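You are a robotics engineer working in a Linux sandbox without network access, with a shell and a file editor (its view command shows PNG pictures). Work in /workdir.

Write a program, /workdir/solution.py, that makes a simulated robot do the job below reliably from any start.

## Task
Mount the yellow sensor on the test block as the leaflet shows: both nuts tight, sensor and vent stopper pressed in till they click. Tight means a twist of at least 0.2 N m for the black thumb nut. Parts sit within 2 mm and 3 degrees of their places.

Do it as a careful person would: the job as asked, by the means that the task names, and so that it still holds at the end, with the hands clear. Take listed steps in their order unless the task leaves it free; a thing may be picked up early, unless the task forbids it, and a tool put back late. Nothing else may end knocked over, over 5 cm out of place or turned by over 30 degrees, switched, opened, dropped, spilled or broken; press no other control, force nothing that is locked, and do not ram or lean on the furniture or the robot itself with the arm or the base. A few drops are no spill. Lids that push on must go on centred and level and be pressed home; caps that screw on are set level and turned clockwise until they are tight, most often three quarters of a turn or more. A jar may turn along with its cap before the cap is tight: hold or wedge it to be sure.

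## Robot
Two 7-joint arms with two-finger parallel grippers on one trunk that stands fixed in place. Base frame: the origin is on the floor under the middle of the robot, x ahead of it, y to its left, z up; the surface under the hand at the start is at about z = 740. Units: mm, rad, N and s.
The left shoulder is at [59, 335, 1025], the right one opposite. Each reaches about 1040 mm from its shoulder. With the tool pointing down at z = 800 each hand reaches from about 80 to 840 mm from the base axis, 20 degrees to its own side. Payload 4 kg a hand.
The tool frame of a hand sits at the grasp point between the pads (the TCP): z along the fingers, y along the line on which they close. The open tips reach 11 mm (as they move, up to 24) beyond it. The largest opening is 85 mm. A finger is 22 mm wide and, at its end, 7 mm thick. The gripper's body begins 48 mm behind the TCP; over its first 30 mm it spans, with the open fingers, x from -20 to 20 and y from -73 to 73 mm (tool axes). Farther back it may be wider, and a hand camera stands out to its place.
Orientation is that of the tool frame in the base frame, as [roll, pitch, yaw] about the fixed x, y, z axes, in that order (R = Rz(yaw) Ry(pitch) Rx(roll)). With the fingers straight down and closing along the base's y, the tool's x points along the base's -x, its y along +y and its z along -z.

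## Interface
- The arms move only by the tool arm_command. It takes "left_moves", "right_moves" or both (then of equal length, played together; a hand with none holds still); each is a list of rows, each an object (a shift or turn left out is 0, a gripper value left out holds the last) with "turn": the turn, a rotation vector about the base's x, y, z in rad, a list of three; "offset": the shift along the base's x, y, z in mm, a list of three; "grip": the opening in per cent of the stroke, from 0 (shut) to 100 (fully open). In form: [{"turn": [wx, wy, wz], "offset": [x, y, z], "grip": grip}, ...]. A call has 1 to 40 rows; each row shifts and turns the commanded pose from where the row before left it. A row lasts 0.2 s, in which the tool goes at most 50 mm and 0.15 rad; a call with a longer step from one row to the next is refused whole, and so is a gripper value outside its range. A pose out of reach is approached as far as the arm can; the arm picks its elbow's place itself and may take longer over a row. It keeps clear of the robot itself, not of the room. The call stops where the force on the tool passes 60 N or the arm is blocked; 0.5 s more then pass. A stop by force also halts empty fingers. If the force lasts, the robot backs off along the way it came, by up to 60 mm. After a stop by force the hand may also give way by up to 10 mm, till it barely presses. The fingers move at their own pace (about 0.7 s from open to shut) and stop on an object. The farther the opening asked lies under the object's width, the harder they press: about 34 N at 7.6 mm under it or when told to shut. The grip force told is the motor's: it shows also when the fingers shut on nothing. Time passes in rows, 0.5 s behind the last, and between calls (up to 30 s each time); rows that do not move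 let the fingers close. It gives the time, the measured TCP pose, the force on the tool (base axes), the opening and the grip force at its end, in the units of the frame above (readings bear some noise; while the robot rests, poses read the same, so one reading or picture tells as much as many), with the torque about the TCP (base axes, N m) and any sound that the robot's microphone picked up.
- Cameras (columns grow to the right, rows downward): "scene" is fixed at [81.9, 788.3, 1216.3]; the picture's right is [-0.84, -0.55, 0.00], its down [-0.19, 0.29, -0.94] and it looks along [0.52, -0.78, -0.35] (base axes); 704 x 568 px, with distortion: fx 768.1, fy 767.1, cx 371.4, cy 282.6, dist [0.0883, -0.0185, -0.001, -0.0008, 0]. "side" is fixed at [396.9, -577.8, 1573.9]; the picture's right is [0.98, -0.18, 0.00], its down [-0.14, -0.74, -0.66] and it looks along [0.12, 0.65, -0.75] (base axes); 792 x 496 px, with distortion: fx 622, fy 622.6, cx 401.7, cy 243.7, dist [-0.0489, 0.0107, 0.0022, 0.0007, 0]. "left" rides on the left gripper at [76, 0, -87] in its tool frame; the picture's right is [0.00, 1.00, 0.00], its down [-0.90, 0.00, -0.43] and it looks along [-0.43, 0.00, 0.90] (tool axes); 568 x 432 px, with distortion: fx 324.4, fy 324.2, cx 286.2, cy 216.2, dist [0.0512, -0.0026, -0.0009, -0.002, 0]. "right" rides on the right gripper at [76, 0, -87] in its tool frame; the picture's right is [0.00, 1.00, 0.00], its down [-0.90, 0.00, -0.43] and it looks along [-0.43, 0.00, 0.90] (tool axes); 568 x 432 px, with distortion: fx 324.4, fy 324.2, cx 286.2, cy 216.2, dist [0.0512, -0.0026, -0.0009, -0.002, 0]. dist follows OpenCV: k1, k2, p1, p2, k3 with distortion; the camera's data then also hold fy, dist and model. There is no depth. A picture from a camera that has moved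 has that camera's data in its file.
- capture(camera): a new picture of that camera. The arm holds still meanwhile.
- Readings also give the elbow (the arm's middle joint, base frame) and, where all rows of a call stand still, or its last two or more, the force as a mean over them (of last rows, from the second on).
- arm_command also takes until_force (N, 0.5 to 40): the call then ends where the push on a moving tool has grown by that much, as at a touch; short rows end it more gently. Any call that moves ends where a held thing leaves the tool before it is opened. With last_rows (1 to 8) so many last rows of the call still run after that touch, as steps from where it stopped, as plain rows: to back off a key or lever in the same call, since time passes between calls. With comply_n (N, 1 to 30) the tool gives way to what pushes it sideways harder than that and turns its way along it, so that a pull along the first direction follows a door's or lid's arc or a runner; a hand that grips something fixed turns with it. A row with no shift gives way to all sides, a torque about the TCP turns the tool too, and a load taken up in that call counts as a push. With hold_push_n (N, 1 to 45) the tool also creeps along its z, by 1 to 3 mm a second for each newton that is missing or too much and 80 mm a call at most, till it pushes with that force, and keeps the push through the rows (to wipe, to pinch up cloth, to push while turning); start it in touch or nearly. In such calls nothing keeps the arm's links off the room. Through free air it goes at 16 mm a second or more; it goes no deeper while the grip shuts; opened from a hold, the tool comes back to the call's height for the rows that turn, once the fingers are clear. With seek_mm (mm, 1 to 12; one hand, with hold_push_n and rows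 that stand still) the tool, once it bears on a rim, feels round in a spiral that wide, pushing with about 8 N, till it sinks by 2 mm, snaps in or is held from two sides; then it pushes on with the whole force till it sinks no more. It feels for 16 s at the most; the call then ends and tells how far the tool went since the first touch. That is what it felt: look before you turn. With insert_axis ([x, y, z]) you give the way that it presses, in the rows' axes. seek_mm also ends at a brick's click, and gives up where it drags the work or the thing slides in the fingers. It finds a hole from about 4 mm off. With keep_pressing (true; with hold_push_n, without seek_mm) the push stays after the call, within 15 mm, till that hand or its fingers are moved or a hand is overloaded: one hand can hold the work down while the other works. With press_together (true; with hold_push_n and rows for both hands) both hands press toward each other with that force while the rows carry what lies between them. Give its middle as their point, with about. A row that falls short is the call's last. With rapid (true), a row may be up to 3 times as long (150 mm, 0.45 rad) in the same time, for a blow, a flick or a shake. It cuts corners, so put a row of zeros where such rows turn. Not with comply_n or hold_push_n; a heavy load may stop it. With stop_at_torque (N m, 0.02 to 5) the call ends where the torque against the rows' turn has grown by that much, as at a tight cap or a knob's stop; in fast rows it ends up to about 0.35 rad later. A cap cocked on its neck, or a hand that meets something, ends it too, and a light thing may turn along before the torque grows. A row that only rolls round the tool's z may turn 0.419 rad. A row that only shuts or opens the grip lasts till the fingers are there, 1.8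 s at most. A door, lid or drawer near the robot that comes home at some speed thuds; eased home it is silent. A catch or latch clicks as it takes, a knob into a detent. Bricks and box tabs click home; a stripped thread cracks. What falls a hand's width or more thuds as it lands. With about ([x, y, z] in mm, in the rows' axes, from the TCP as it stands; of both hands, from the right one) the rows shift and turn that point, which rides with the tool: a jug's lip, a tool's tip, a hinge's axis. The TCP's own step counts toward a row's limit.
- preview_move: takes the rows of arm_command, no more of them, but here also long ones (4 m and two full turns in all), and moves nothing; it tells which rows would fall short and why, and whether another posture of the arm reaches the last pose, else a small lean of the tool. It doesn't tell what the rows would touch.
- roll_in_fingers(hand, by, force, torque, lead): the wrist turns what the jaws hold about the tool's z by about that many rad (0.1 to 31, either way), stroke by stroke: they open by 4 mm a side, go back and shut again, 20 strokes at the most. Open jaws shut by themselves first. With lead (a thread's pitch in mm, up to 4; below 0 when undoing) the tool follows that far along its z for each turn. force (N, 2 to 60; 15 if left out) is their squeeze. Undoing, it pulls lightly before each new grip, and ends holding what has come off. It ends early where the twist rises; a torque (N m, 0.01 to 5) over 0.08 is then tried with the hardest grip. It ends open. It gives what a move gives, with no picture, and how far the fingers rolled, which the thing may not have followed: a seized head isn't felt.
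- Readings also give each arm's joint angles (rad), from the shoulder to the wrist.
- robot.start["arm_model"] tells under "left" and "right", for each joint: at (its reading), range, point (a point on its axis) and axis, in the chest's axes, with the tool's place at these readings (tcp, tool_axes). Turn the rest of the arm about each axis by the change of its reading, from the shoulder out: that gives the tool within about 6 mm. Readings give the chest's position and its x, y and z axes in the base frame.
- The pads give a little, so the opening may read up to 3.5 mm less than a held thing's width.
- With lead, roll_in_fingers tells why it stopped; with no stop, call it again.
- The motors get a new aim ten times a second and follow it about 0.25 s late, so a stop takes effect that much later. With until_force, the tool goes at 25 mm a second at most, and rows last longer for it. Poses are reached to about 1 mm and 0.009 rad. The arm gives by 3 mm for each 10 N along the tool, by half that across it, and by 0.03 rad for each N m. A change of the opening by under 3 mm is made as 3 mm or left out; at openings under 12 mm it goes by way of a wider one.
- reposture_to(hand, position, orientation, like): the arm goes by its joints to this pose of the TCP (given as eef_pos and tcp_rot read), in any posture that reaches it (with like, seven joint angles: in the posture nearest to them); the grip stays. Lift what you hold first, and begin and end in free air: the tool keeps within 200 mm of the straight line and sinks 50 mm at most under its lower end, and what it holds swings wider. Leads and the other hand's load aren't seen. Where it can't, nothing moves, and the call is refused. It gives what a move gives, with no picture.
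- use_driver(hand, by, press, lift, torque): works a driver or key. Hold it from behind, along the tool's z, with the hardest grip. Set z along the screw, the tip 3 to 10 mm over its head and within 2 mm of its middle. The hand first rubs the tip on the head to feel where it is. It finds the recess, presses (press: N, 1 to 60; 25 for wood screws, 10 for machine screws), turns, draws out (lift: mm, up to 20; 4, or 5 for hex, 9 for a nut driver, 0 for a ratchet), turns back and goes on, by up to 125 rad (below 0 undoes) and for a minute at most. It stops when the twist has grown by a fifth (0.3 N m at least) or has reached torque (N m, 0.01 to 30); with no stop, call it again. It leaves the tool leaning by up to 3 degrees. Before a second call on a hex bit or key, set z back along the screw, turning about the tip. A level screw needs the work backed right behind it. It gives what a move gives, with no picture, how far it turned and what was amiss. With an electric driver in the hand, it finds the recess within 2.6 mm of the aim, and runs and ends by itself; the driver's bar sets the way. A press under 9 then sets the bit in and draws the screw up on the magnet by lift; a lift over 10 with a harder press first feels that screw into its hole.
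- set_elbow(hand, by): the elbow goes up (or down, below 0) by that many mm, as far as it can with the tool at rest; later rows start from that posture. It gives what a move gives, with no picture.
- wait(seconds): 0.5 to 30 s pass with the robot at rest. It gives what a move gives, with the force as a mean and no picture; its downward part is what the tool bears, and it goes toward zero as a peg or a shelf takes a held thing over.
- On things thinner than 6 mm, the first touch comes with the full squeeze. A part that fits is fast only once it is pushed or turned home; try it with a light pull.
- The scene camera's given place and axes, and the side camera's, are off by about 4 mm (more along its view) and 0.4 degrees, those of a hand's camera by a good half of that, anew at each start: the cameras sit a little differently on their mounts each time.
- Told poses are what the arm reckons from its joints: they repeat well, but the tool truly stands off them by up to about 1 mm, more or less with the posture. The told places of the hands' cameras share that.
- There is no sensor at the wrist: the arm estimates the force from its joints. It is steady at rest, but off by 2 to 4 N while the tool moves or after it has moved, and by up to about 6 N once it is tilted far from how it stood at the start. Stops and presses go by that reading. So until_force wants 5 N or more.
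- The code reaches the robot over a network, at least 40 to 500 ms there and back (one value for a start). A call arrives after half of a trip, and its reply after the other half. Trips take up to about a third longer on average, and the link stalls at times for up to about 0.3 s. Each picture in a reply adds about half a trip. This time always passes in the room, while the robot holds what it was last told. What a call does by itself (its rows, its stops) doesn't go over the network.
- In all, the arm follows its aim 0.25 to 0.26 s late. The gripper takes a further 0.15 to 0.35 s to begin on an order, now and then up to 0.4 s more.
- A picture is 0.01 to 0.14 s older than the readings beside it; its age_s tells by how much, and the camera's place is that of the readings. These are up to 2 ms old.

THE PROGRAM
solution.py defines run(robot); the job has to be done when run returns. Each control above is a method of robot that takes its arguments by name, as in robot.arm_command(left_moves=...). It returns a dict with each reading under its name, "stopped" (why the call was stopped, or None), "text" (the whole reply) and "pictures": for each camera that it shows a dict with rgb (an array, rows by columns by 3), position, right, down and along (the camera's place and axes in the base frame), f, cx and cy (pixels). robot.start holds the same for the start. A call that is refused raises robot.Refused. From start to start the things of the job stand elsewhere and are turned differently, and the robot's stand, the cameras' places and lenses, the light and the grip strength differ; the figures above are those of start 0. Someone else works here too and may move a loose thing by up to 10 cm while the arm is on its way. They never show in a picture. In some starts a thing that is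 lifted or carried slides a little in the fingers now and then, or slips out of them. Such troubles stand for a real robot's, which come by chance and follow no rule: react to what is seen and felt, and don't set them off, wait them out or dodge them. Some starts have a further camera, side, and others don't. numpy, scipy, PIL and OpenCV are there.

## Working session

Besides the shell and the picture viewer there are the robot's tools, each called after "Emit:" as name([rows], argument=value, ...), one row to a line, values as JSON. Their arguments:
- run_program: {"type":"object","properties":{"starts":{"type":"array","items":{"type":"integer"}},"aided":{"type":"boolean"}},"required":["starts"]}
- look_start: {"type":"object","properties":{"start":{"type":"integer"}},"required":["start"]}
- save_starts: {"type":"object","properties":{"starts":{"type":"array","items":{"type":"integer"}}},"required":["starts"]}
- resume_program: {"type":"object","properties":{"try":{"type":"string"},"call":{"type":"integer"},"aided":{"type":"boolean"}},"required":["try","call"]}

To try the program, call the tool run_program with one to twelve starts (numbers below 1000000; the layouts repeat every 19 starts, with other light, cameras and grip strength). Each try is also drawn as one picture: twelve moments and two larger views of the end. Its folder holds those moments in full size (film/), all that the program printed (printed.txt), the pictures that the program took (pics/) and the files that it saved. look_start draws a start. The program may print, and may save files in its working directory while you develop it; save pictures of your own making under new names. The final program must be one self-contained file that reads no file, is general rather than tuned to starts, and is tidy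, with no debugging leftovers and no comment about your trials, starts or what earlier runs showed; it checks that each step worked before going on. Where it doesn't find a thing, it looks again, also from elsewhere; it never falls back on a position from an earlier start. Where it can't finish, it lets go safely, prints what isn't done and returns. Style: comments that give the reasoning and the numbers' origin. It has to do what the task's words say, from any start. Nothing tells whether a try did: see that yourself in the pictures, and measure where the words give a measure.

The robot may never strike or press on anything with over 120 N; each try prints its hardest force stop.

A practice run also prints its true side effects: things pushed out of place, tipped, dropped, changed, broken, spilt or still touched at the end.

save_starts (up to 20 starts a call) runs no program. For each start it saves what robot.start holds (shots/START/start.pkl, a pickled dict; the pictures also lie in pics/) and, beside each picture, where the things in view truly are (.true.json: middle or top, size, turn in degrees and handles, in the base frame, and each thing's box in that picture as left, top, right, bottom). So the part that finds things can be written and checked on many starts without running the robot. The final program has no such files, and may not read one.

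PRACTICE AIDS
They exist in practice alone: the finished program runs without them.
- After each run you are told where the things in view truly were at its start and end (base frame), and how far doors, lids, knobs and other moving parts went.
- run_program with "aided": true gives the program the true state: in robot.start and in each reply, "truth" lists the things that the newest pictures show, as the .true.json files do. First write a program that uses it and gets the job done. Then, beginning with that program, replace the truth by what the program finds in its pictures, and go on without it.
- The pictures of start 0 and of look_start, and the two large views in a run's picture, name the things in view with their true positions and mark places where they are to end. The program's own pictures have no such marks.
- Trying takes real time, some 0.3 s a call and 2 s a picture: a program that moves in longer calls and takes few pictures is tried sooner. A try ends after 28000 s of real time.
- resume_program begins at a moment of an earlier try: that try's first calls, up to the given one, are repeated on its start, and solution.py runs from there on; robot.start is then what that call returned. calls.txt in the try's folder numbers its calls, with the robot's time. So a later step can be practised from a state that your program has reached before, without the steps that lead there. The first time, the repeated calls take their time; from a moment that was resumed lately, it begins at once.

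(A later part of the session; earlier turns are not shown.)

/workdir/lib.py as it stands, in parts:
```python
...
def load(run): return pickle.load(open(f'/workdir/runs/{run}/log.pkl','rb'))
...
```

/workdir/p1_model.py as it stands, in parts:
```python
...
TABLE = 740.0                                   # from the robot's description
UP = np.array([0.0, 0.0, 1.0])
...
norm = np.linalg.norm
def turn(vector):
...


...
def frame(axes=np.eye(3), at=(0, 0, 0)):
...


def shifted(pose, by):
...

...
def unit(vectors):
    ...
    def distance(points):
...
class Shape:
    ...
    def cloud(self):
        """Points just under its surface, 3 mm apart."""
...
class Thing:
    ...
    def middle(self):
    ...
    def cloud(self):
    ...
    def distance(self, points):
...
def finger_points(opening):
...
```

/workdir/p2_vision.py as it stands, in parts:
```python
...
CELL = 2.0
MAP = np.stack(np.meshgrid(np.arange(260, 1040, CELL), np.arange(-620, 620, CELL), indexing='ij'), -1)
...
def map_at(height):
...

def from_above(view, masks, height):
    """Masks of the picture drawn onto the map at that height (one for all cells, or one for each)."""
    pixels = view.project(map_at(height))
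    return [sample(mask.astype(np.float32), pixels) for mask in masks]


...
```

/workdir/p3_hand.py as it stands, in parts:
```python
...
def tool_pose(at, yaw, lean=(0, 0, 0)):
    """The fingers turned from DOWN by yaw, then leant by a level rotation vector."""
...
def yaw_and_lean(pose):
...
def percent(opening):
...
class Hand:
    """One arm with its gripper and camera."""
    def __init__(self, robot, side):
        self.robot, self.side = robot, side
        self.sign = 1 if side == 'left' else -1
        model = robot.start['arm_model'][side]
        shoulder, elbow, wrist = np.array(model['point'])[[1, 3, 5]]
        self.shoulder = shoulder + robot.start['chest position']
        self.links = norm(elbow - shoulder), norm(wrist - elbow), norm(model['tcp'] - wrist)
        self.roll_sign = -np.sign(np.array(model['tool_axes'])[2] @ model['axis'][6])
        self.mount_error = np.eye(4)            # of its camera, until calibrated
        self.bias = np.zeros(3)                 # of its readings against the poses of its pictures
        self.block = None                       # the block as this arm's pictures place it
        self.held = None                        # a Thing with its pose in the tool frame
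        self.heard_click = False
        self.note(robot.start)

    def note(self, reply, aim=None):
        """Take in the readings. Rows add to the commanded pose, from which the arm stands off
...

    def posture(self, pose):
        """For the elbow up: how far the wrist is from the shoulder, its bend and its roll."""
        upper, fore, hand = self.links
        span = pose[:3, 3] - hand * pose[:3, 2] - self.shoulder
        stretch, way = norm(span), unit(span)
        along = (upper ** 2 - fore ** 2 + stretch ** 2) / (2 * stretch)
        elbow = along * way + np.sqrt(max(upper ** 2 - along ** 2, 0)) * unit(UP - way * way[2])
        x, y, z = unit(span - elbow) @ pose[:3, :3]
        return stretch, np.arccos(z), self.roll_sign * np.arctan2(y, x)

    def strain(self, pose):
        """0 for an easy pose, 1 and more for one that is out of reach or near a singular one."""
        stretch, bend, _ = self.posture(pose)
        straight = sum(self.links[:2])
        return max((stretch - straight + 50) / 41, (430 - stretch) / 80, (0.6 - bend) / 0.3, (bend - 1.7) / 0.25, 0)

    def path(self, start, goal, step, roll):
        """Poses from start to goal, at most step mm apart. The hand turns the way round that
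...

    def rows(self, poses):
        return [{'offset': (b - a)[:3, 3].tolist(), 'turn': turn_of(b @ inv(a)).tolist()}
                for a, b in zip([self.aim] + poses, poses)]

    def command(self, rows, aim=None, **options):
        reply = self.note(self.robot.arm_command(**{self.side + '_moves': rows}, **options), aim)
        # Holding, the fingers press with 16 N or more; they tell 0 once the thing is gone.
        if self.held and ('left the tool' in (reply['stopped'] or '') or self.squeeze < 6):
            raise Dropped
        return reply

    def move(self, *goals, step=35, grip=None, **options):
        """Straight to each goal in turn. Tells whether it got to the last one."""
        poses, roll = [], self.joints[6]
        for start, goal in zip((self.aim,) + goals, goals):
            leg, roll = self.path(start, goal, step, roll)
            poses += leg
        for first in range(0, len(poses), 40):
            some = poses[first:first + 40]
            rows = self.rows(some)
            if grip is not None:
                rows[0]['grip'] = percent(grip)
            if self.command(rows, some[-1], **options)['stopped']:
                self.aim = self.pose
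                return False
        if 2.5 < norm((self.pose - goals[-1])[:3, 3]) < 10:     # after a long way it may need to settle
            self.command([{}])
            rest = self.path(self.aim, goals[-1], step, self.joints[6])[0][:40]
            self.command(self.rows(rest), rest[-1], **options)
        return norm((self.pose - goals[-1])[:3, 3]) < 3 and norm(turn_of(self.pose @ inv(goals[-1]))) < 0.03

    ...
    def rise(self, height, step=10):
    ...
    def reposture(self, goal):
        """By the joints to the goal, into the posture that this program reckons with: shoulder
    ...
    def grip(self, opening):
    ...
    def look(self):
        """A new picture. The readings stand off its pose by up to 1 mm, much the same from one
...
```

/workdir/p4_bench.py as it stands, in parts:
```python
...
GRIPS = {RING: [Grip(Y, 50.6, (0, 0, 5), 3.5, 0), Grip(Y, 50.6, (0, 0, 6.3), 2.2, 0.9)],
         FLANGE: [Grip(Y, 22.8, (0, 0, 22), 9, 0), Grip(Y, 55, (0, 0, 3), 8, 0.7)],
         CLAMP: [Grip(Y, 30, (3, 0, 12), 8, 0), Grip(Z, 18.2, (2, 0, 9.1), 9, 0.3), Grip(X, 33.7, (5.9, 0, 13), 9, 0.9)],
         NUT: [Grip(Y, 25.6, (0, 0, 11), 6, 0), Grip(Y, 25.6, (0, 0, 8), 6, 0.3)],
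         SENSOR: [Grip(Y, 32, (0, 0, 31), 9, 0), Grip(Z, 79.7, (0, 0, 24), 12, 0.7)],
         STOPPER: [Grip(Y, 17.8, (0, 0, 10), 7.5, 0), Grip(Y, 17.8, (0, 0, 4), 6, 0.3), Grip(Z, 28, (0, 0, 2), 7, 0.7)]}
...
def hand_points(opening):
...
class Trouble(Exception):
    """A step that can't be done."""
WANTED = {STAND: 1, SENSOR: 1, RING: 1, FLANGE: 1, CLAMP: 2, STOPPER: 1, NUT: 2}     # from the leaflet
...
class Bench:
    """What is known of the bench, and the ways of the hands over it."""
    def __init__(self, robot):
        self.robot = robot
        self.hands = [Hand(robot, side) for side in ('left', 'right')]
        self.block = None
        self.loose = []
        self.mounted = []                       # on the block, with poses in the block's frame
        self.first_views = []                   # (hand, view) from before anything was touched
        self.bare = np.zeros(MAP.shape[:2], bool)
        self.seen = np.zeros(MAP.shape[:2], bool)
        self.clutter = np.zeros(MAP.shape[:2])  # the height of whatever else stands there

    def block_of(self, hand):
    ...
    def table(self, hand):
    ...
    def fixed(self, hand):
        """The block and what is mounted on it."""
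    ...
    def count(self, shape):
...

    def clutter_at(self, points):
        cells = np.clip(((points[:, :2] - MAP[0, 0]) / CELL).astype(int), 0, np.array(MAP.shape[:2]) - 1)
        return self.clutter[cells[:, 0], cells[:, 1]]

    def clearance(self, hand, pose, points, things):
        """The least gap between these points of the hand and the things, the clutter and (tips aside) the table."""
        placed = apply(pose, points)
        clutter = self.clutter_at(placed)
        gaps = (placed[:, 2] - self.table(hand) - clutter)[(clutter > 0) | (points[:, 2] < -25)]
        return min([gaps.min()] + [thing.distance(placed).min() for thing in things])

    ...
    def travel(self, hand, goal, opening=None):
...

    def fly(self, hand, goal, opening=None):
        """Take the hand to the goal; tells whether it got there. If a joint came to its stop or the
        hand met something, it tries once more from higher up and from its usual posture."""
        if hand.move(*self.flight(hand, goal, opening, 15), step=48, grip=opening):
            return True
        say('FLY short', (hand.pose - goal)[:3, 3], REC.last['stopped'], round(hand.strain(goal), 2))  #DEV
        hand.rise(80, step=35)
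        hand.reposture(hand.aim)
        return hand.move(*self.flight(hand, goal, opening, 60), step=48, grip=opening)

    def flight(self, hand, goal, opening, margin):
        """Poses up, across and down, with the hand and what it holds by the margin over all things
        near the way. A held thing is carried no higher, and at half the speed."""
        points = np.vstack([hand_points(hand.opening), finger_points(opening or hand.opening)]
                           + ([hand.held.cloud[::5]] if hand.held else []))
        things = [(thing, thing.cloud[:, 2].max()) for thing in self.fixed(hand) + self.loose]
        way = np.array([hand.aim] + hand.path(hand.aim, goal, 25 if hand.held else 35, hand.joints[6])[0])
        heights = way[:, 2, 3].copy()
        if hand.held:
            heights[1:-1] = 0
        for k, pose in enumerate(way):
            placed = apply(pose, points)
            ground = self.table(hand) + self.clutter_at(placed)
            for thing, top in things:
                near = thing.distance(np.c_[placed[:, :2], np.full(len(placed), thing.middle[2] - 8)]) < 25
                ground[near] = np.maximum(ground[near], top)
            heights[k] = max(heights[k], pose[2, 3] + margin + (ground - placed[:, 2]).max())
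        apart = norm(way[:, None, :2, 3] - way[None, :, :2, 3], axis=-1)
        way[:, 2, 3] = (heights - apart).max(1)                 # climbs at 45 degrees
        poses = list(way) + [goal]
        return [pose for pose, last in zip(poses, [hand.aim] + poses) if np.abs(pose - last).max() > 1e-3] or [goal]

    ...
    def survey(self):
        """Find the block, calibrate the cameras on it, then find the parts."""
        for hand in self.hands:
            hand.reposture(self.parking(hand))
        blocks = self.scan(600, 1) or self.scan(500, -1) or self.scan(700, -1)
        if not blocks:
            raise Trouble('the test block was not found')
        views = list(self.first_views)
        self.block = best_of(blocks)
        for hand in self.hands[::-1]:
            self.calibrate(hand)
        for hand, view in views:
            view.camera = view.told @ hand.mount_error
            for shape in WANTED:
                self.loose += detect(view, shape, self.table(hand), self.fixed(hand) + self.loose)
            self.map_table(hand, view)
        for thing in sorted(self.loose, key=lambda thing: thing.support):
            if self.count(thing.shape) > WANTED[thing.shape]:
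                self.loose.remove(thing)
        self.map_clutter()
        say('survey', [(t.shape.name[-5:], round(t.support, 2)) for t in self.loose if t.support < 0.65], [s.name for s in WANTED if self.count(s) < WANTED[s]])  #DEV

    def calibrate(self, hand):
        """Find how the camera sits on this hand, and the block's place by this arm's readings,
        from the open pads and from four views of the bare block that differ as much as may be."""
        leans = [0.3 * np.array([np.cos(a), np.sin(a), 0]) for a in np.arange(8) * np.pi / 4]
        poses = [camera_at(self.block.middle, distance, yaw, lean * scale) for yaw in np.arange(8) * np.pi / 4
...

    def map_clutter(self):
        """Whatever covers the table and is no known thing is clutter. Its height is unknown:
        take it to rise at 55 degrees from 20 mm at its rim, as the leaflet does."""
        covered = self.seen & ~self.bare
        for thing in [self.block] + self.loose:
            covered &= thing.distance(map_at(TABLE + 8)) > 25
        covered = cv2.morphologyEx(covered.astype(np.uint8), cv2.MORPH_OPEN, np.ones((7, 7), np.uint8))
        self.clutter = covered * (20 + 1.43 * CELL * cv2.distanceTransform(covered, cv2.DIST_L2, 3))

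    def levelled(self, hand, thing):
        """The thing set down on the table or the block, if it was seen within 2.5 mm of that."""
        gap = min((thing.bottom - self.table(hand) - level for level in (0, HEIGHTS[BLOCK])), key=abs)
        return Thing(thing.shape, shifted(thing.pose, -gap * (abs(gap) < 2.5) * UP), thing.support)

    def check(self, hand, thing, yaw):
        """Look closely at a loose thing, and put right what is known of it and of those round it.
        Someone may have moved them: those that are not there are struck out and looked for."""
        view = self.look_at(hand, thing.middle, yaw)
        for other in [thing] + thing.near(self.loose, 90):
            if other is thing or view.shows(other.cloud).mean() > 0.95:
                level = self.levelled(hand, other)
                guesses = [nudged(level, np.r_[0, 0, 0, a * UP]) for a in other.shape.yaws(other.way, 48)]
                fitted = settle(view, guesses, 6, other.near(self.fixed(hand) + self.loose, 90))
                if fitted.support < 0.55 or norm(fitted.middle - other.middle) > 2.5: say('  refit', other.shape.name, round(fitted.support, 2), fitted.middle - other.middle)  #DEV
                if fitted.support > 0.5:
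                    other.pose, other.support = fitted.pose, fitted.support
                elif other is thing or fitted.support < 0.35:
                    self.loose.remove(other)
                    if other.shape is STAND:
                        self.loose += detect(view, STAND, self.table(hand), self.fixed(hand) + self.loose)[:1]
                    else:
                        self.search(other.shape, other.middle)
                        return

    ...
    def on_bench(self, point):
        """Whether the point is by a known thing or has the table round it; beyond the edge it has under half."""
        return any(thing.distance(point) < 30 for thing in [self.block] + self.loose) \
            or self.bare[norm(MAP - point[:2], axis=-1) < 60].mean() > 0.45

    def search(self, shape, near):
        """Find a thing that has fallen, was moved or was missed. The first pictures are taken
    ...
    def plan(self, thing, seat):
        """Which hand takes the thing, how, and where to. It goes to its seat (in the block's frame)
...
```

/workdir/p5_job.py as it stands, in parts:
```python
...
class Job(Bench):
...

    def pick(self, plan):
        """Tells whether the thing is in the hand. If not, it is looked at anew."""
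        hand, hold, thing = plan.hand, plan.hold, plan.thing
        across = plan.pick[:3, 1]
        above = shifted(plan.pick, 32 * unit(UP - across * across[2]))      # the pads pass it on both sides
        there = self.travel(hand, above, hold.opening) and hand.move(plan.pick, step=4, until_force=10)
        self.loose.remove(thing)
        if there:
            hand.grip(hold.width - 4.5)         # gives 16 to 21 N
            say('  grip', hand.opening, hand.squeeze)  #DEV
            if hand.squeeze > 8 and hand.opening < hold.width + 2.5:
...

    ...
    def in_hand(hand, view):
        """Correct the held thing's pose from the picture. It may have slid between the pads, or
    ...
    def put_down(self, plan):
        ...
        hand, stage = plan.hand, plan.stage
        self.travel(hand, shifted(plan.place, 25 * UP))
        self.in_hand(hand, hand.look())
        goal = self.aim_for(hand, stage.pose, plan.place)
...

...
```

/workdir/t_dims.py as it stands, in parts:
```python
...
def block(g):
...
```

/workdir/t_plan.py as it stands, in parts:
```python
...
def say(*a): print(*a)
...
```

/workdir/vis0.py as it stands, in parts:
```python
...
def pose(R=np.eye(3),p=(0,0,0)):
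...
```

```bash
cd /workdir; cat sm.py; cat tj.py; cat t_plan2.py
```

```text
import sys,re,glob
for d in sorted(glob.glob(f'runs/{sys.argv[1]}_start*'),key=lambda d:int(d.split('start')[1])):
    o=[]
    for l in open(d+'/trace.txt'):
        l=re.sub(r'\s+',' ',l).replace('[ ','[').replace(' ]',']'); w=l.split(' ')
        v=lambda k=0:[float(x) for x in re.findall(r'\[([^\]]*)\]',l)[1+k].split()]
        if ' err ' in l: o.append(' | '+re.search(r'\] (\w+ \w+)',l).group(1).split()[1][:3]+('>' if 'stage (' in l else ''))
        elif w[1]=='centre': o.append('c%.1f'%(v()[0]**2+v()[1]**2)**.5)
        elif w[1]=='dropped': o.append('H' if float(w[3])>8 else 'fell')
        elif w[1]=='lowered': o.append('L%.0f'%v()[2])
        elif w[1]=='seek': o.append('S%.0f'%v()[2])
        elif w[1]=='sits': o.append('s(%.1f %.1f %.1f°)'%(float(w[2]),(v()[0]**2+v()[1]**2)**.5,sum(x*x for x in v(1))**.5))
        elif w[1]=='in':
            a,b,c=map(float,w[3:6]); k=max((a,''),(b-.06,'SLID'),(c-.12,'TIP'))[1]
            if k or a<.5: o.append(f'{k}{a}')
        elif w[1]=='press': o.append('p'+w[2])
        elif w[1]=='rolled': o.append('r%.0f'%float(w[2]))
        elif w[1][:4].isupper() or w[1] in('refit','examine'): o.append(w[1])
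    print(d.split('start')[1],' '.join(o))
# tj.py RUN a b : calls with poses, yaw/lean, joints
import pickle,sys,numpy as np
from scipy.spatial.transform import Rotation as R
np.set_printoptions(suppress=True,precision=2,linewidth=200)
L=pickle.load(open(f'/workdir/runs/{sys.argv[1]}/log.pkl','rb'))
for n in range(int(sys.argv[2]),min(int(sys.argv[3])+1,len(L))):
    name,k,r=L[n]
    if name=='capture': continue
    s='left' if 'left_moves' in k or k.get('hand')=='left' else 'right'
    rows=k.get(s+'_moves',[]); M=R.from_euler('xyz',r[s+'_tcp_rot']).as_matrix()
    print(n,s[0],name[:5],len(rows),np.round(sum(np.array(x.get('offset',[0,0,0])) for x in rows)),np.round(r[s+'_eef_pos']),'z',M[:,2],'x',M[:,0],'j',np.array(r[s+'_joint angles']),'w',r[s+'_width'],(r.get('stopped') or '')[:60])
__name__='x'; exec(open('t_plan.py').read())
def desc(p): return f"{p.hand.side[0]} c{p.cost:.1f} h{p.hold.cost:.1f} w{p.hold.width} lean {np.degrees([norm(yaw_and_lean(q)[1]) for q in (p.pick,p.place)]).round()} gap {b.clearance(p.hand,p.pick,p.hold.points,[t for t in b.loose+b.fixed(p.hand) if t is not p.thing]):.1f} strain {p.hand.strain(p.pick):.2f} {p.hand.strain(p.place):.2f} at {p.thing.middle[:2].round()} stage {p.stage and (p.stage.middle[:2].round(),p.stage.way.handlings)}"
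for s in (4,6,13,16):
    b=bench(s)
    for st in STEPS[:-1]:
        c=[t for t in b.loose if t.shape is st.shape]
        if c: b.loose.remove(c[0])
        b.mounted.append(Thing(st.shape,st.seat))
    th=[t for t in b.loose if t.shape is STOPPER][0]
    for k in range(3):
        p=b.plan(th,STEPS[-1].seat); print(s,desc(p))
        if not p.stage: break
        th.pose=p.stage.pose
rng=np.random.default_rng(0)
for i,st in enumerate(STEPS):
  if i in (3,5): continue
  for w in st.shape.ways[1:]:
    out=[];t0=time.time()
    for s,where in ((0,'t'),(2,'t'),(7,'t'),(0,'b'),(2,'b')):
        b=bench(s)
        for q in STEPS[:i]:
            c=[t for t in b.loose if t.shape is q.shape]
            if c: b.loose.remove(c[0])
            b.mounted.append(Thing(q.shape,q.seat))
        b.loose.remove([t for t in b.loose if t.shape is st.shape][0])
        for _ in range(500):
            xy=b.block.middle[:2]+(rng.uniform(-120,120,2) if where=='t' else rng.uniform(-1,1,2)*(28,90))
            th=st.shape.resting(xy,rng.uniform(0,6.3),740 if where=='t' else 774,w)
            if min(o.distance(th.cloud).min() for o in b.loose+b.fixed(b.hands[0]))>-0.1: break
        b.loose.append(th); out.append(chain(b,th,shifted(st.seat,st.proud*UP)))
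    print(st.shape.name,w.axes[2],' | '.join(out),f'{time.time()-t0:.0f}s')
```

```bash
cd /workdir; python3 tj.py 039_start33 335 352 | cut -c1-220; tail -n 6 runs/039_start33/trace.txt | cut -c1-250; echo; python3 tj.py 039_start34 148 167 | cut -c1-220; tail -n 8 runs/039_start34/trace.txt | cut -c1-250; grep -rn "preview" x_*.py | head; cat replay.py
```

```text
335 r arm_c 8 [0 0 0] [580. -70. 897.] z [ 0.  0. -1.] x [0. 1. 0.] j [ 0.27  0.8  -0.39  1.2   0.3   1.19  0.91] w 0.0 
336 r arm_c 8 [0 0 0] [581. -70. 896.] z [ 0.01  0.01 -1.  ] x [0.   1.   0.01] j [ 0.27  0.8  -0.39  1.21  0.3   1.18  0.91] w 0.0 
337 r arm_c 4 [ 0.  0. 30.] [580. -70. 910.] z [ 0.  0. -1.] x [0. 1. 0.] j [ 0.27  0.79 -0.39  1.18  0.29  1.23  0.91] w 0.0 
338 r arm_c 2 [0. 2. 3.] [580. -68. 913.] z [-0.  0. -1.] x [0. 1. 0.] j [ 0.27  0.79 -0.39  1.16  0.29  1.24  0.91] w 84.6 
340 r arm_c 14 [-200. -411.  107.] [ 379. -479. 1022.] z [-0. -0. -1.] x [ 0.  1. -0.] j [-0.71  0.15 -0.32  1.78  0.05  1.22  1.95] w 84.6 
341 l arm_c 29 [ 327. -331. -196.] [707. 150. 826.] z [-0.  0. -1.] x [-0.79  0.61  0.  ] j [ 0.51  1.15  0.77  0.79 -0.69  1.4  -2.46] w 84.6 
343 l arm_c 5 [ -8.   7. -25.] [700. 156. 801.] z [ 0.39 -0.32 -0.86] x [-0.66  0.55 -0.5 ] j [ 0.36  0.87  0.36  1.58 -1.21  0.56 -1.62] w 26.1 
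344 l arm_c 9 [ -0.   0. -32.] [700. 157. 768.] z [ 0.39 -0.32 -0.86] x [-0.67  0.55 -0.5 ] j [ 0.32  0.92  0.3   1.58 -1.28  0.5  -1.52] w 26.1 
345 l arm_c 1 [0 0 0] [699. 157. 768.] z [ 0.39 -0.32 -0.86] x [-0.67  0.55 -0.5 ] j [ 0.32  0.92  0.3   1.58 -1.28  0.5  -1.52] w 17.6 
346 l arm_c 3 [0. 0. 8.] [700. 156. 776.] z [ 0.39 -0.32 -0.86] x [-0.67  0.55 -0.5 ] j [ 0.33  0.91  0.32  1.58 -1.26  0.52 -1.55] w 17.6 
347 l arm_c 35 [-137. -318.   43.] [602. -69. 917.] z [ 0.75 -0.09 -0.65] x [ 0.26 -0.87  0.42] j [ 1.39  0.83  0.84  1.72 -3.04 -0.13 -3.08] w 17.6 
348 l arm_c 3 [ 0.  0. 80.] [602. -68. 997.] z [ 0.75 -0.09 -0.65] x [ 0.26 -0.87  0.42] j [ 1.4   0.68  0.85  1.64 -2.99 -0.31 -3.02] w 17.6 
349 l arm_c 1 [0. 0. 0.] [602. -68. 997.] z [ 0.75 -0.09 -0.65] x [ 0.26 -0.87  0.42] j [ 1.4   0.68  0.85  1.64 -2.99 -0.31 -3.02] w 17.6 
350 l arm_c 12 [ -39.  -93. -178.] [600. -74. 990.] z [ 0.76 -0.08 -0.64] x [ 0.3  -0.83  0.46] j [ 1.43  0.72  0.89  1.64 -3.04 -0.3  -3.08] w 17.6 
351 l arm_c 29 [ 100.  231. -197.] [600. -73. 990.] z [ 0.76 -0.09 -0.65] x [ 0.3  -0.83  0.47] j [ 1.41  0.7   0.87  1.65 -3.04 -0.29 -3.07] w 17.6 
352 l arm_c 3 [ 0.  0. 80.] [ 600.  -73. 1070.] z [ 0.76 -0.09 -0.65] x [ 0.3  -0.83  0.47] j [ 1.41  0.59  0.87  1.52 -3.   -0.49 -3.02] w 17.6 
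[339]   sits 0.81 [-0.15  0.43  0.4 ] [ 0.24 -0.   -0.  ] (580,-70,832 y-65 t0)
[342] vent stopper left 2.44 [708.97 147.53 749.88] 0.59 err [ 0.6 -1.3  0.9] w 17.8 lean [30. 60.] stage None
[345]   grip 17.6 18.4
[347] FLY short [39.41 92.98 97.54] None 0
[352] FLY short [ -98.68 -229.5   197.08] None 0.79
[357]   in hand 0.7 0.72 0.82 [ 0.82  0.13 -0.05] [-0. -2. -0.] true [ 0.2 -1.2  1.4] (621,-61,1042 y150 t37)

149 l arm_c 23 [-200.  399.  161.] [ 380.  481. 1021.] z [ 0.01 -0.   -1.  ] x [ 0. -1.  0.] j [-0.08  0.14  0.42  1.8  -0.07  1.21  2.09] w 85.0 
150 r arm_c 19 [ 165.  606. -165.] [546. 126. 855.] z [ 0. -0. -1.] x [-0.77  0.63 -0.  ] j [ 0.76  1.03  0.04  0.78 -0.03  1.33  1.71] w 85.0 
152 r arm_c 5 [ -2.   1. -22.] [546. 127. 833.] z [ 0.38 -0.32 -0.87] x [-0.67  0.55 -0.5 ] j [1.09 1.1  0.29 0.86 0.28 1.25 1.41] w 37.4 
153 r arm_c 9 [ -0.  -0. -32.] [545. 127. 800.] z [ 0.38 -0.32 -0.87] x [-0.67  0.55 -0.5 ] j [1.09 1.14 0.29 0.89 0.28 1.19 1.38] w 37.4 
154 r arm_c 1 [0 0 0] [545. 127. 800.] z [ 0.38 -0.32 -0.87] x [-0.67  0.55 -0.5 ] j [1.09 1.14 0.28 0.89 0.28 1.19 1.38] w 30.0 
155 r arm_c 10 [ 0.  0. 36.] [545. 126. 837.] z [ 0.38 -0.32 -0.87] x [-0.67  0.55 -0.5 ] j [1.08 1.09 0.28 0.87 0.29 1.25 1.41] w 30.0 
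156 r arm_c 24 [-185.  193.  -52.] [401. 278. 787.] z [ 0.79 -0.06 -0.61] x [0.54 0.54 0.64] j [ 1.67  1.25  0.6   1.07  0.45  0.89 -1.22] w 30.0 
157 r arm_c 3 [ 0.  0. 80.] [401. 278. 840.] z [ 0.79 -0.07 -0.62] x [0.55 0.53 0.64] j [ 1.26  1.15 -0.37  1.05  1.33  1.34 -1.5 ] w 30.0 
158 r repos 0 0 [401. 278. 840.] z [ 0.79 -0.07 -0.62] x [0.55 0.53 0.64] j [ 1.27  1.15 -0.34  1.05  1.31  1.33 -1.49] w 30.0 
159 r arm_c 6 [-41.  42. -56.] [401. 278. 840.] z [ 0.79 -0.07 -0.62] x [0.55 0.53 0.64] j [ 1.27  1.15 -0.34  1.05  1.31  1.33 -1.49] w 30.0 
161 r arm_c 6 [-41.  42. -71.] [401. 278. 840.] z [ 0.79 -0.07 -0.62] x [0.55 0.53 0.64] j [ 1.27  1.15 -0.34  1.05  1.31  1.33 -1.49] w 30.0 
162 r arm_c 40 [-33.  34. -63.] [401. 278. 840.] z [ 0.79 -0.07 -0.62] x [0.55 0.53 0.64] j [ 1.27  1.15 -0.34  1.05  1.31  1.33 -1.49] w 30.0 
163 r arm_c 25 [   0.    0. -100.] [401. 278. 771.] z [ 0.79 -0.07 -0.61] x [0.55 0.53 0.64] j [ 1.29  1.26 -0.3   1.03  1.33  1.26 -1.58] w 30.0 stopped in row 20 (right hand): the force on the tool change
164 r arm_c 1 [0 0 0] [401. 278. 772.] z [ 0.79 -0.07 -0.61] x [0.55 0.53 0.65] j [ 1.29  1.26 -0.3   1.03  1.33  1.27 -1.58] w 40.6 
165 r arm_c 3 [ 0.  0. 20.] [401. 278. 791.] z [ 0.79 -0.07 -0.62] x [0.55 0.53 0.64] j [ 1.29  1.22 -0.3   1.04  1.31  1.28 -1.55] w 40.6 
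166 r arm_c 23 [ -21. -757.  229.] [ 379. -478. 1018.] z [ 0.    0.01 -1.  ] x [-0.  1.  0.] j [-1.43  0.68 -1.67  1.77  0.68  1.47  1.23] w 40.6 
[137]   grip 30.0 16.3
[139] DROPPED claw clamp [-0. 51. 54.] (665,-251,749 y-63 t0) (545,126,783 y-40 t180)
[146]   examine claw clamp [542.89 131.02 775.81] (0.85, np.float64(180.0), array([ 0.4, -1. ,  0.7])) (665,-251,749 y-63 t0) (545,126,783 y-40 t180)
[148]   sits 0.8 [ 0.26  0.62 -0.12] [ 0.18  0.16 -0.  ] (580,81,793 y-47 t0)
[151] claw clamp right 7.65 [545.77 124.65 780.6 ] 0.92 err [ 0.2 -0.9  0.6] w 30 lean [30. 60.] stage (array([380., 320.]), 1)
[154]   grip 30.0 16.8
[156] FLY short [ 41.29 -42.22   2.37] None 0
[160]   in hand 0.63 0.64 0.87 [ 0.64 -0.08  0.54] [ 0.  -2.8 -0. ] true [-0.4 -1.3  0.3] (665,-251,749 y-63 t0) (418,282,835 y-106 t105)
import sys,pickle,types,os
def program(parts='p4_bench.py,p5_job.py'):
    src=''.join(open('/workdir/'+p).read() for p in ['p1_model.py','p2_vision.py','p3_hand.py']+parts.split(','))+'\nREPLAY=None;UPTO=0\n'+open('/workdir/dev.py').read()
    g={'__name__':'prog'}; exec(compile(src,'prog','exec'),g); return g
class Dummy:
    class Refused(Exception): pass
def replay(g,run,upto=None):
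    L=pickle.load(open(f'/workdir/runs/{run}/log.pkl','rb'))
    g['cv2'].setNumThreads(1)
    g['REC']=g['_Rec'](Dummy(),L,upto or len(L)); g['say']=g.get('mysay',lambda *a:None)
    try: g['_run'](g['REC'])
    except (AttributeError,IndexError,AssertionError) as e:
        if g['REC'].n<(upto or len(L)): print('replay ended',run,g['REC'].n,repr(e))
```

```bash
cd /workdir; python3 - <<'E'
import re
s=open('p3_hand.py').read()
old=s[s.index("        for first in range(0, len(poses), 40):"):s.index("        if 2.5 < norm((self.pose - goals[-1])")]
new='''        while poses:
            poses[:1] = self.path(self.aim, poses[0], step, self.joints[6])[0]      # the arm may have lagged
            some, poses = poses[:40], poses[40:]
            rows = self.rows(some)
            if grip is not None:
                rows[0]['grip'] = percent(grip)
            if self.command(rows, some[-1], **options)['stopped'] or norm((self.pose - some[-1])[:3, 3]) > 30:
                self.aim = self.pose
                return False
'''
open('p3_hand.py','w').write(s.replace(old,new))
E
cat > x_prev.py <<'E'

def run(robot):
    import pickle,time
    L=pickle.load(open('/workdir/runs/'+RUN+'/log.pkl','rb'))
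    R=robot._r
    name,k,r=L[CALL+1]
    t=time.time()
    rep=R.preview_move(**k); print(time.time()-t,{a:b for a,b in rep.items() if a!='pictures'})
    side=list(k)[0][:-6]
    class Fake: pass
    f=Fake(); f.start=dict(L[0][2]); f.start.update({a:b for a,b in L[CALL][2].items() if a!='pictures'})
    h=Hand(f,side); h.robot=R
    p=h.pose.copy(); 
    for row in k[side+'_moves']:
        p=frame(turn(row['turn'])@p[:3,:3],p[:3,3]+row['offset']); print(np.round(h.posture(p),2),end=' ')
    goal=p; print()
    y0,l0=yaw_and_lean(h.pose); y1,l1=yaw_and_lean(goal)
    for name,goals in (('direct',[goal]),('upright',[tool_pose(h.pose[:3,3]+60*UP,y0),tool_pose(goal[:3,3]+60*UP,y1),goal])):
        poses,roll=[],h.joints[6]
        for a,b in zip([h.aim]+goals,goals):
            leg,roll=h.path(a,b,48,roll); poses+=leg
        poses=poses[::-1][::3][::-1]
        t=time.time(); rep=R.preview_move(**{side+'_moves':h.rows(poses)}); print(name,len(poses),time.time()-t,rep['text'][:900])
RUN,CALL='039_start33',346
E
python3 build.py job=p4_bench.py,p5_job.py,x_prev.py; cat /tmp/bash_jobs.1000/748e58b971c9/rc
```

```text
cat: /tmp/bash_jobs.1000/748e58b971c9/rc: No such file or directory
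```

Emit:
resume_program(try="039_start33", call=346)

```text
start 33: the program ran to its end; ended at 1466 s after 3 calls; force stops 0; side effects: kf stopper is still touched; picture: runs/040_start33/film.png
truly, at the start (base frame, mm): centring ring middle [453.0, 97.0, 745.0], turned 58.0 degrees; adapter flange middle [562.0, 121.0, 755.0], turned 115.0 degrees; claw clamp middle [696.0, -91.0, 749.0], turned -168.0 degrees; claw clamp middle [699.0, -272.0, 749.0], turned 121.0 degrees; black thumb nut middle [597.0, -332.0, 748.0], turned 177.0 degrees; black thumb nut middle [473.0, -156.0, 748.0], turned 112.0 degrees; yellow sensor middle [660.0, 241.0, 756.0], turned 103.0 degrees; vent stopper middle [713.0, 145.0, 749.0], turned 142.0 degrees; sensor leaflet middle [880.0, -152.0, 873.0], turned -88.0 degrees; red scrap tray middle [610.0, 410.0, 754.0], turned -90.0 degrees
truly, at the end (base frame, mm): centring ring middle [580.0, -70.0, 776.0], turned 67.0 degrees; adapter flange middle [580.0, -70.0, 793.0], turned 89.0 degrees; claw clamp middle [580.0, -35.0, 783.0], turned 90.0 degrees; claw clamp middle [580.0, -106.0, 783.0], turned -90.0 degrees; black thumb nut middle [580.0, -112.0, 800.0], turned 11.0 degrees; black thumb nut middle [580.0, -28.0, 800.0], turned 74.0 degrees; yellow sensor middle [580.0, -70.0, 832.0], turned -65.0 degrees; vent stopper middle [714.0, 145.0, 757.0], turned -176.0 degrees; sensor stand middle [720.0, 40.0, 751.0], turned -90.0 degrees; red scrap tray middle [610.0, 410.0, 754.0], turned -90.0 degrees; sensor leaflet middle [884.0, -153.0, 873.0], turned -89.0 degrees; silver end plate middle [430.0, -760.0, 755.0], turned -90.0 degrees
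1.587752342224121 {'stopped': None, 'text': 'left hand would fall short: row 25, 26, 27, 28, 29, 30, 31, 32, 33, 34, 35 (row 25: joint 5, 7 at its end (1 is at the shoulder); short by 6.0 mm and 0.052 rad; another posture of the arm reaches the last pose)', 'left hand would fall short': 'row 25, 26, 27, 28, 29, 30, 31, 32, 33, 34, 35 (row 25: joint 5, 7 at its end (1 is at the shoulder); short by 6.0 mm and 0.052 rad; another posture of the arm reaches the last pose)'}
[526.45   0.34  -1.84] [519.33   0.3   -1.95] [513.01   0.27  -2.1 ] [506.76   0.23  -2.23] [500.6    0.18  -2.31] [495.16   0.14  -2.42] [490.04   0.1   -2.47] [485.43   0.05  -2.44] [481.2    0.02  -1.5 ] [478.45   0.03   0.1 ] [476.39   0.06   0.37] [475.01   0.09   0.37] [474.06   0.13   0.28] [472.68   0.17   0.08] [472.44   0.21  -0.04] [473.47   0.24  -0.1 ] [475.14   0.28  -0.18] [477.43   0.32  -0.26] [480.32   0.36  -0.34] [483.79   0.4   -0.43] [487.33   0.44  -0.54] [490.11   0.48  -0.68] [492.89   0.51  -0.82] [496.12   0.55  -0.96] [499.78   0.59  -1.1 ] [503.91   0.62  -1.23] [508.47   0.66  -1.36] [513.44   0.7   -1.49] [518.92   0.73  -1.61] [523.6    0.77  -1.76] [529.41   0.8   -1.89] [535.57   0.83  -2.04] [542.51   0.87  -2.17] [550.19   0.9   -2.3 ] [552.44   0.9   -2.4 ] 
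direct 11 1.6256041526794434 left hand would fall short: row 9, 10, 11 (row 9: joint 2, 7 at its end (1 is at the shoulder); short by 31.0 mm and 0.349 rad; another posture of the arm reaches the last pose)
upright 10 0.5750279426574707 every row is in reach
cpu 0 calls 0
```

```bash
cd /workdir
python3 - <<'E'
def sub(f,old,new):
    s=open(f).read(); assert s.count(old)==1,(f,old,s.count(old)); open(f,'w').write(s.replace(old,new))
f='p3_hand.py'
sub(f,'''        self.heard_click = False
        self.note(robot.start)''','''        self.heard_click = False
        self.barred = []                        # places of the wrist that it could not get to
        self.note(robot.start)''')
sub(f,'''    def posture(self, pose):
        """For the elbow up: how far the wrist is from the shoulder, its bend and its roll."""
        upper, fore, hand = self.links
        span = pose[:3, 3] - hand * pose[:3, 2] - self.shoulder
''','''    def wrist(self, pose):
        return pose[:3, 3] - self.links[2] * pose[:3, 2]

    def posture(self, pose):
        """For the elbow up: how far the wrist is from the shoulder, its bend and its roll."""
        upper, fore, _ = self.links
        span = self.wrist(pose) - self.shoulder
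''')
sub(f,'''        """0 for an easy pose, 1 and more for one that is out of reach or near a singular one."""
        stretch, bend, _ = self.posture(pose)
        straight = sum(self.links[:2])
        return max((stretch - straight + 50) / 41, (430 - stretch) / 80, (0.6 - bend) / 0.3, (bend - 1.7) / 0.25, 0)
''','''        """0 for an easy pose; 1 and more where the arm is stretched or folded, the wrist straight
        or bent to its stop, or the wrist is by the trunk."""
        stretch, bend, _ = self.posture(pose)
        straight, wrist = sum(self.links[:2]), self.wrist(pose)
        return max((stretch - straight + 50) / 41, (430 - stretch) / 80, (0.6 - bend) / 0.3, (bend - 1.7) / 0.25,
                   (320 - wrist[0]) / 100, any(norm(wrist - place) < 50 for place in self.barred))
''')
sub(f,'''    def command(self, rows, aim=None, **options):''','''    def can_follow(self, poses):
        """Ask the robot whether the arm would get through these poses, or 40 of them."""
        rows = self.rows(poses[::-1 - len(poses) // 40][::-1])
        return self.side + ' hand would fall short' not in self.robot.preview_move(**{self.side + '_moves': rows})

    def command(self, rows, aim=None, **options):''')
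f='p4_bench.py'
s=open(f).read()
old=s[s.index('    def fly(self'):s.index('        heights = way[:, 2, 3].copy()')]
sub(f,old,'''    def fly(self, hand, goal, opening=None):
        """Take the hand to the goal; tells whether it got there. If there is no way or the hand met
        something, it tries once more, from higher up and from its usual posture, as far as it gets."""
        poses = self.route(hand, goal, opening)
        if poses and hand.move(*poses, step=48, grip=opening):
            return True
        say('FLY short', bool(poses), (hand.pose - goal)[:3, 3], REC.last['text'][:200], round(hand.strain(goal), 2))  #DEV
        hand.rise(80, step=35)
        hand.reposture(hand.aim)
        poses = self.route(hand, goal, opening, 60) or self.flight(hand, [goal], opening, 60)
        return hand.move(*poses, step=48, grip=opening)

    def route(self, hand, goal, opening=None, margin=15):
        """A flight to the goal that the arm can follow, or None. From one lean to another the wrist
        may have to pass through straight, which it can't; then the fingers are set upright between."""
        upright = [tool_pose(pose[:3, 3], yaw_and_lean(pose)[0]) for pose in (hand.aim, goal)]
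        for stops in ([], upright, upright[:1], upright[1:]):
            poses = self.flight(hand, stops + [goal], opening, margin)
            if hand.can_follow(poses):
                if stops: say('VIA upright', len(stops))  #DEV
                return poses
        return None

    def flight(self, hand, goals, opening, margin):
        """Poses up, across and down, with the hand and what it holds by the margin over all things
        near the way. A held thing is carried no higher, and at half the speed."""
        points = np.vstack([hand_points(hand.opening), finger_points(opening or hand.opening)]
                           + ([hand.held.cloud[::5]] if hand.held else []))
        things = [(thing, thing.cloud[:, 2].max()) for thing in self.fixed(hand) + self.loose]
        way = np.array([hand.aim] + hand.through(goals, 25 if hand.held else 35))
''')
sub(f,'''        poses = list(way) + [goal]
        return [pose for pose, last in zip(poses, [hand.aim] + poses) if np.abs(pose - last).max() > 1e-3] or [goal]''',
'''        poses = list(way) + goals[-1:]
        return [pose for pose, last in zip(poses, [hand.aim] + poses) if np.abs(pose - last).max() > 1e-3] or goals''')
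f='p3_hand.py'
sub(f,'''    def rows(self, poses):''','''    def through(self, goals, step):
        poses, roll = [self.aim], self.joints[6]
        for goal in goals:
            leg, roll = self.path(poses[-1], goal, step, roll)
            poses += leg
        return poses[1:]

    def rows(self, poses):''')
sub(f,'''        poses, roll = [], self.joints[6]
        for start, goal in zip((self.aim,) + goals, goals):
            leg, roll = self.path(start, goal, step, roll)
            poses += leg
        while poses:
            poses[:1] = self.path(self.aim, poses[0], step, self.joints[6])[0]      # the arm may have lagged
''','''        poses = self.through(goals, step)
        while poses:
            poses[:1] = self.through(poses[:1], step)           # the arm may have lagged
''')
sub(f,"rest = self.path(self.aim, goals[-1], step, self.joints[6])[0][:40]","rest = self.through(goals[-1:], step)[:40]")
f='p4_bench.py'
sub(f,'''        self.clutter = np.zeros(MAP.shape[:2])  # the height of whatever else stands there
''','''        self.leaflet = np.zeros(MAP.shape[:2], bool)
        self.clutter = np.zeros(MAP.shape[:2])  # the height of the leaflet and of whatever else stands there
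''')
s=open(f).read()
old=s[s.index('    def map_clutter(self'):s.index('    def levelled(self')]
sub(f,old,'''    def map_clutter(self):
        """Whatever covers the table and is no known thing is clutter. Its height is unknown: take
        it to rise from 20 mm at its rim, at the leaflet's slope of 55 degrees. The leaflet is the
        wide thing behind the block; it leans back over table that shows bare from the side."""
        covered = self.seen & ~self.bare
        for thing in [self.block] + self.loose:
            covered &= thing.distance(map_at(TABLE + 8)) > 25
        covered = cv2.morphologyEx(covered.astype(np.uint8), cv2.MORPH_OPEN, np.ones((7, 7), np.uint8))
        wide = cv2.erode(covered * (MAP[..., 0] > self.block.middle[0]), np.ones((1, 101), np.uint8), borderValue=0)
        self.leaflet = cv2.dilate(wide, np.ones((1, 131), np.uint8)).cumsum(0) > 0
        inward = np.maximum(cv2.distanceTransform(covered, cv2.DIST_L2, 3), self.leaflet.cumsum(0))
        self.clutter = (inward > 0) * (20 + 1.43 * CELL * inward)

''')
sub(f,'''                if fitted.support > 0.5:
''','''                if fitted.support > min(0.5, other.support - 0.15):
''')
sub(f,'''    def clutter_at(self, points):
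        cells = np.clip(((points[:, :2] - MAP[0, 0]) / CELL).astype(int), 0, np.array(MAP.shape[:2]) - 1)
        return self.clutter[cells[:, 0], cells[:, 1]]

''','')
sub(f,"clutter = self.clutter_at(placed)","clutter = self.clutter[cells_of(placed)]")
sub(f,"self.table(hand) + self.clutter_at(placed)","self.table(hand) + self.clutter[cells_of(placed)]")
sub('p2_vision.py','''def from_above(view''','''def cells_of(points):
    cells = np.clip(((points[..., :2] - MAP[0, 0]) / CELL).astype(int), 0, np.array(MAP.shape[:2]) - 1)
    return cells[..., 0], cells[..., 1]


def from_above(view''')
sub(f,'''            or self.bare[norm(MAP - point[:2], axis=-1) < 60].mean() > 0.45''',
'''            or (self.bare[norm(MAP - point[:2], axis=-1) < 60].mean() > 0.45 and not self.leaflet[cells_of(point)])''')
sub(f,'''        self.map_clutter()
        say('survey', [(t.shape.name[-5:], round(t.support, 2)) for t in self.loose if t.support < 0.65], [s.name for s in WANTED if self.count(s) < WANTED[s]])  #DEV
''','''        self.map_clutter()
        say('survey', [(t.shape.name[-5:], round(t.support, 2)) for t in self.loose if t.support < 0.65], [s.name for s in WANTED if self.count(s) < WANTED[s]])  #DEV
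        for shape in GRIPS:
            while self.count(shape) < WANTED[shape]:
                self.search(shape, self.block.middle)
                self.map_clutter()
''')
f='p5_job.py'
s=open(f).read()
old=s[s.index('    def pick(self, plan):'):s.index('            hand.grip(hold.width - 4.5)         # gives')]
sub(f,old,'''    def approach(self, plan):
        """Where the hand comes from: from above, the pads passing the thing on both sides, or
        along the fingers if something overhangs them."""
        _, across, along = plan.pick[:3, :3].T
        things = self.fixed(plan.hand) + self.loose

        def room(back):
            return min(2, *(self.clearance(plan.hand, shifted(plan.pick, share * back), plan.hold.points, things)
                            for share in (0.25, 0.5, 0.75, 1)))

        return shifted(plan.pick, max(32 * unit(UP - across * across[2]), -45 * along, key=room))

    def pick(self, plan):
        """Tells whether the thing is in the hand. It is left lying if the arm could not get to it
        or on from there; if it isn't where it was seen, it is looked for."""
        hand, hold, thing, above = plan.hand, plan.hold, plan.thing, self.approach(plan)
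        arrived = self.travel(hand, above, hold.opening)
        if not arrived or not self.route(hand, shifted(plan.place, 25 * UP)):
            say('BARRED', arrived, REC.last['text'][:200])  #DEV
            hand.barred.append(hand.wrist(plan.place if arrived else plan.pick))
            return False
        hand.barred.clear()
        self.loose.remove(thing)
        there = hand.move(plan.pick, step=4, until_force=10)
        if there:
''')
sub(f,'''        self.travel(hand, shifted(plan.place, 25 * UP))
        self.in_hand(hand, hand.look())''','''        if not self.travel(hand, shifted(plan.place, 25 * UP)):
            raise Trouble(f'the {stage.shape.name} could not be carried to a free spot')
        self.in_hand(hand, hand.look())''')
E
grep -h "survey" runs/0[23]*/trace.txt | grep -v '\[\]$' | head; ls obs/search*; cat t_plan.py | head -40
```

```text
[34] survey [] ['vent stopper']
obs/search_039_start31.pkl
obs/search_039_start32.pkl
obs/search_039_start33.pkl
obs/search_039_start34.pkl
obs/search_039_start35.pkl
obs/search_039_start36.pkl
exec(open('lib.py').read()); exec(open('p4_bench.py').read()); exec(open('p5_job.py').read())
from truth_all import truth
def say(*a): print(*a)
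N={'centring ring':RING,'adapter flange':FLANGE,'claw clamp':CLAMP,'black thumb nut':NUT,'yellow sensor':SENSOR,'vent stopper':STOPPER,'sensor stand':STAND}
ST={1:(770,190),5:(770,140),10:(695,215),12:(720,190),15:(720,190),16:(720,190),17:(815,194),18:(770,190)}
def bench(s):
    class R: start=pickle.load(open(f'shots/{s}/start.pkl','rb'))
    b=Job(R); T=[t for t in truth(s) if t['name'] in N]
    if s in ST and not any(t['name']=='sensor stand' for t in T): T.append(dict(name='sensor stand',centre=[*ST[s],0],yaw=-90))
    for t in T:
        sh=N[t['name']]; yaw=np.radians(t['yaw']+(180 if sh is CLAMP else 90 if sh is STAND else 0)); c=np.array(t['centre'][:2],float)
        if sh.lying: c+=(5 if sh is SENSOR else 6)*np.array([np.cos(yaw),np.sin(yaw)])
        b.loose.append(sh.resting(c,yaw,740))
        if sh is STAND: b.block=Thing(BLOCK,frame(np.eye(3),(*(c-(140,125)),774)))
    for h in b.hands: h.block=b.block
    P=np.dstack([MAP,np.full(MAP.shape[:2],745)])
    b.bare=(b.block.distance(P)>0)&(MAP[...,0]>300)&(np.abs(MAP[...,1])<450)
    return b
def chain(b,th,seat):
    o=''
    for k in range(4):
        p=b.plan(th,seat)
        if not p: return o+'NONE'
        o+=f'{p.hand.side[0]}{p.cost:.1f}'
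        if not p.stage: return o
        th.pose=p.stage.pose; o+='>'
    return o+'LOOP'
if __name__=='__main__':
  for s in map(int,sys.argv[1:]):
    b=bench(s); out=[];t0=time.time()
    for st in STEPS:
        c=[t for t in b.loose if t.shape is st.shape]
        if c:
            th=c[0]; out.append(st.shape.name.split()[1][:3]+':'+chain(b,th,shifted(st.seat,st.proud*UP))); b.loose.remove(th)
        b.mounted.append(Thing(st.shape,st.seat))
    print(s,f'{time.time()-t0:.0f}s',' '.join(out))
```

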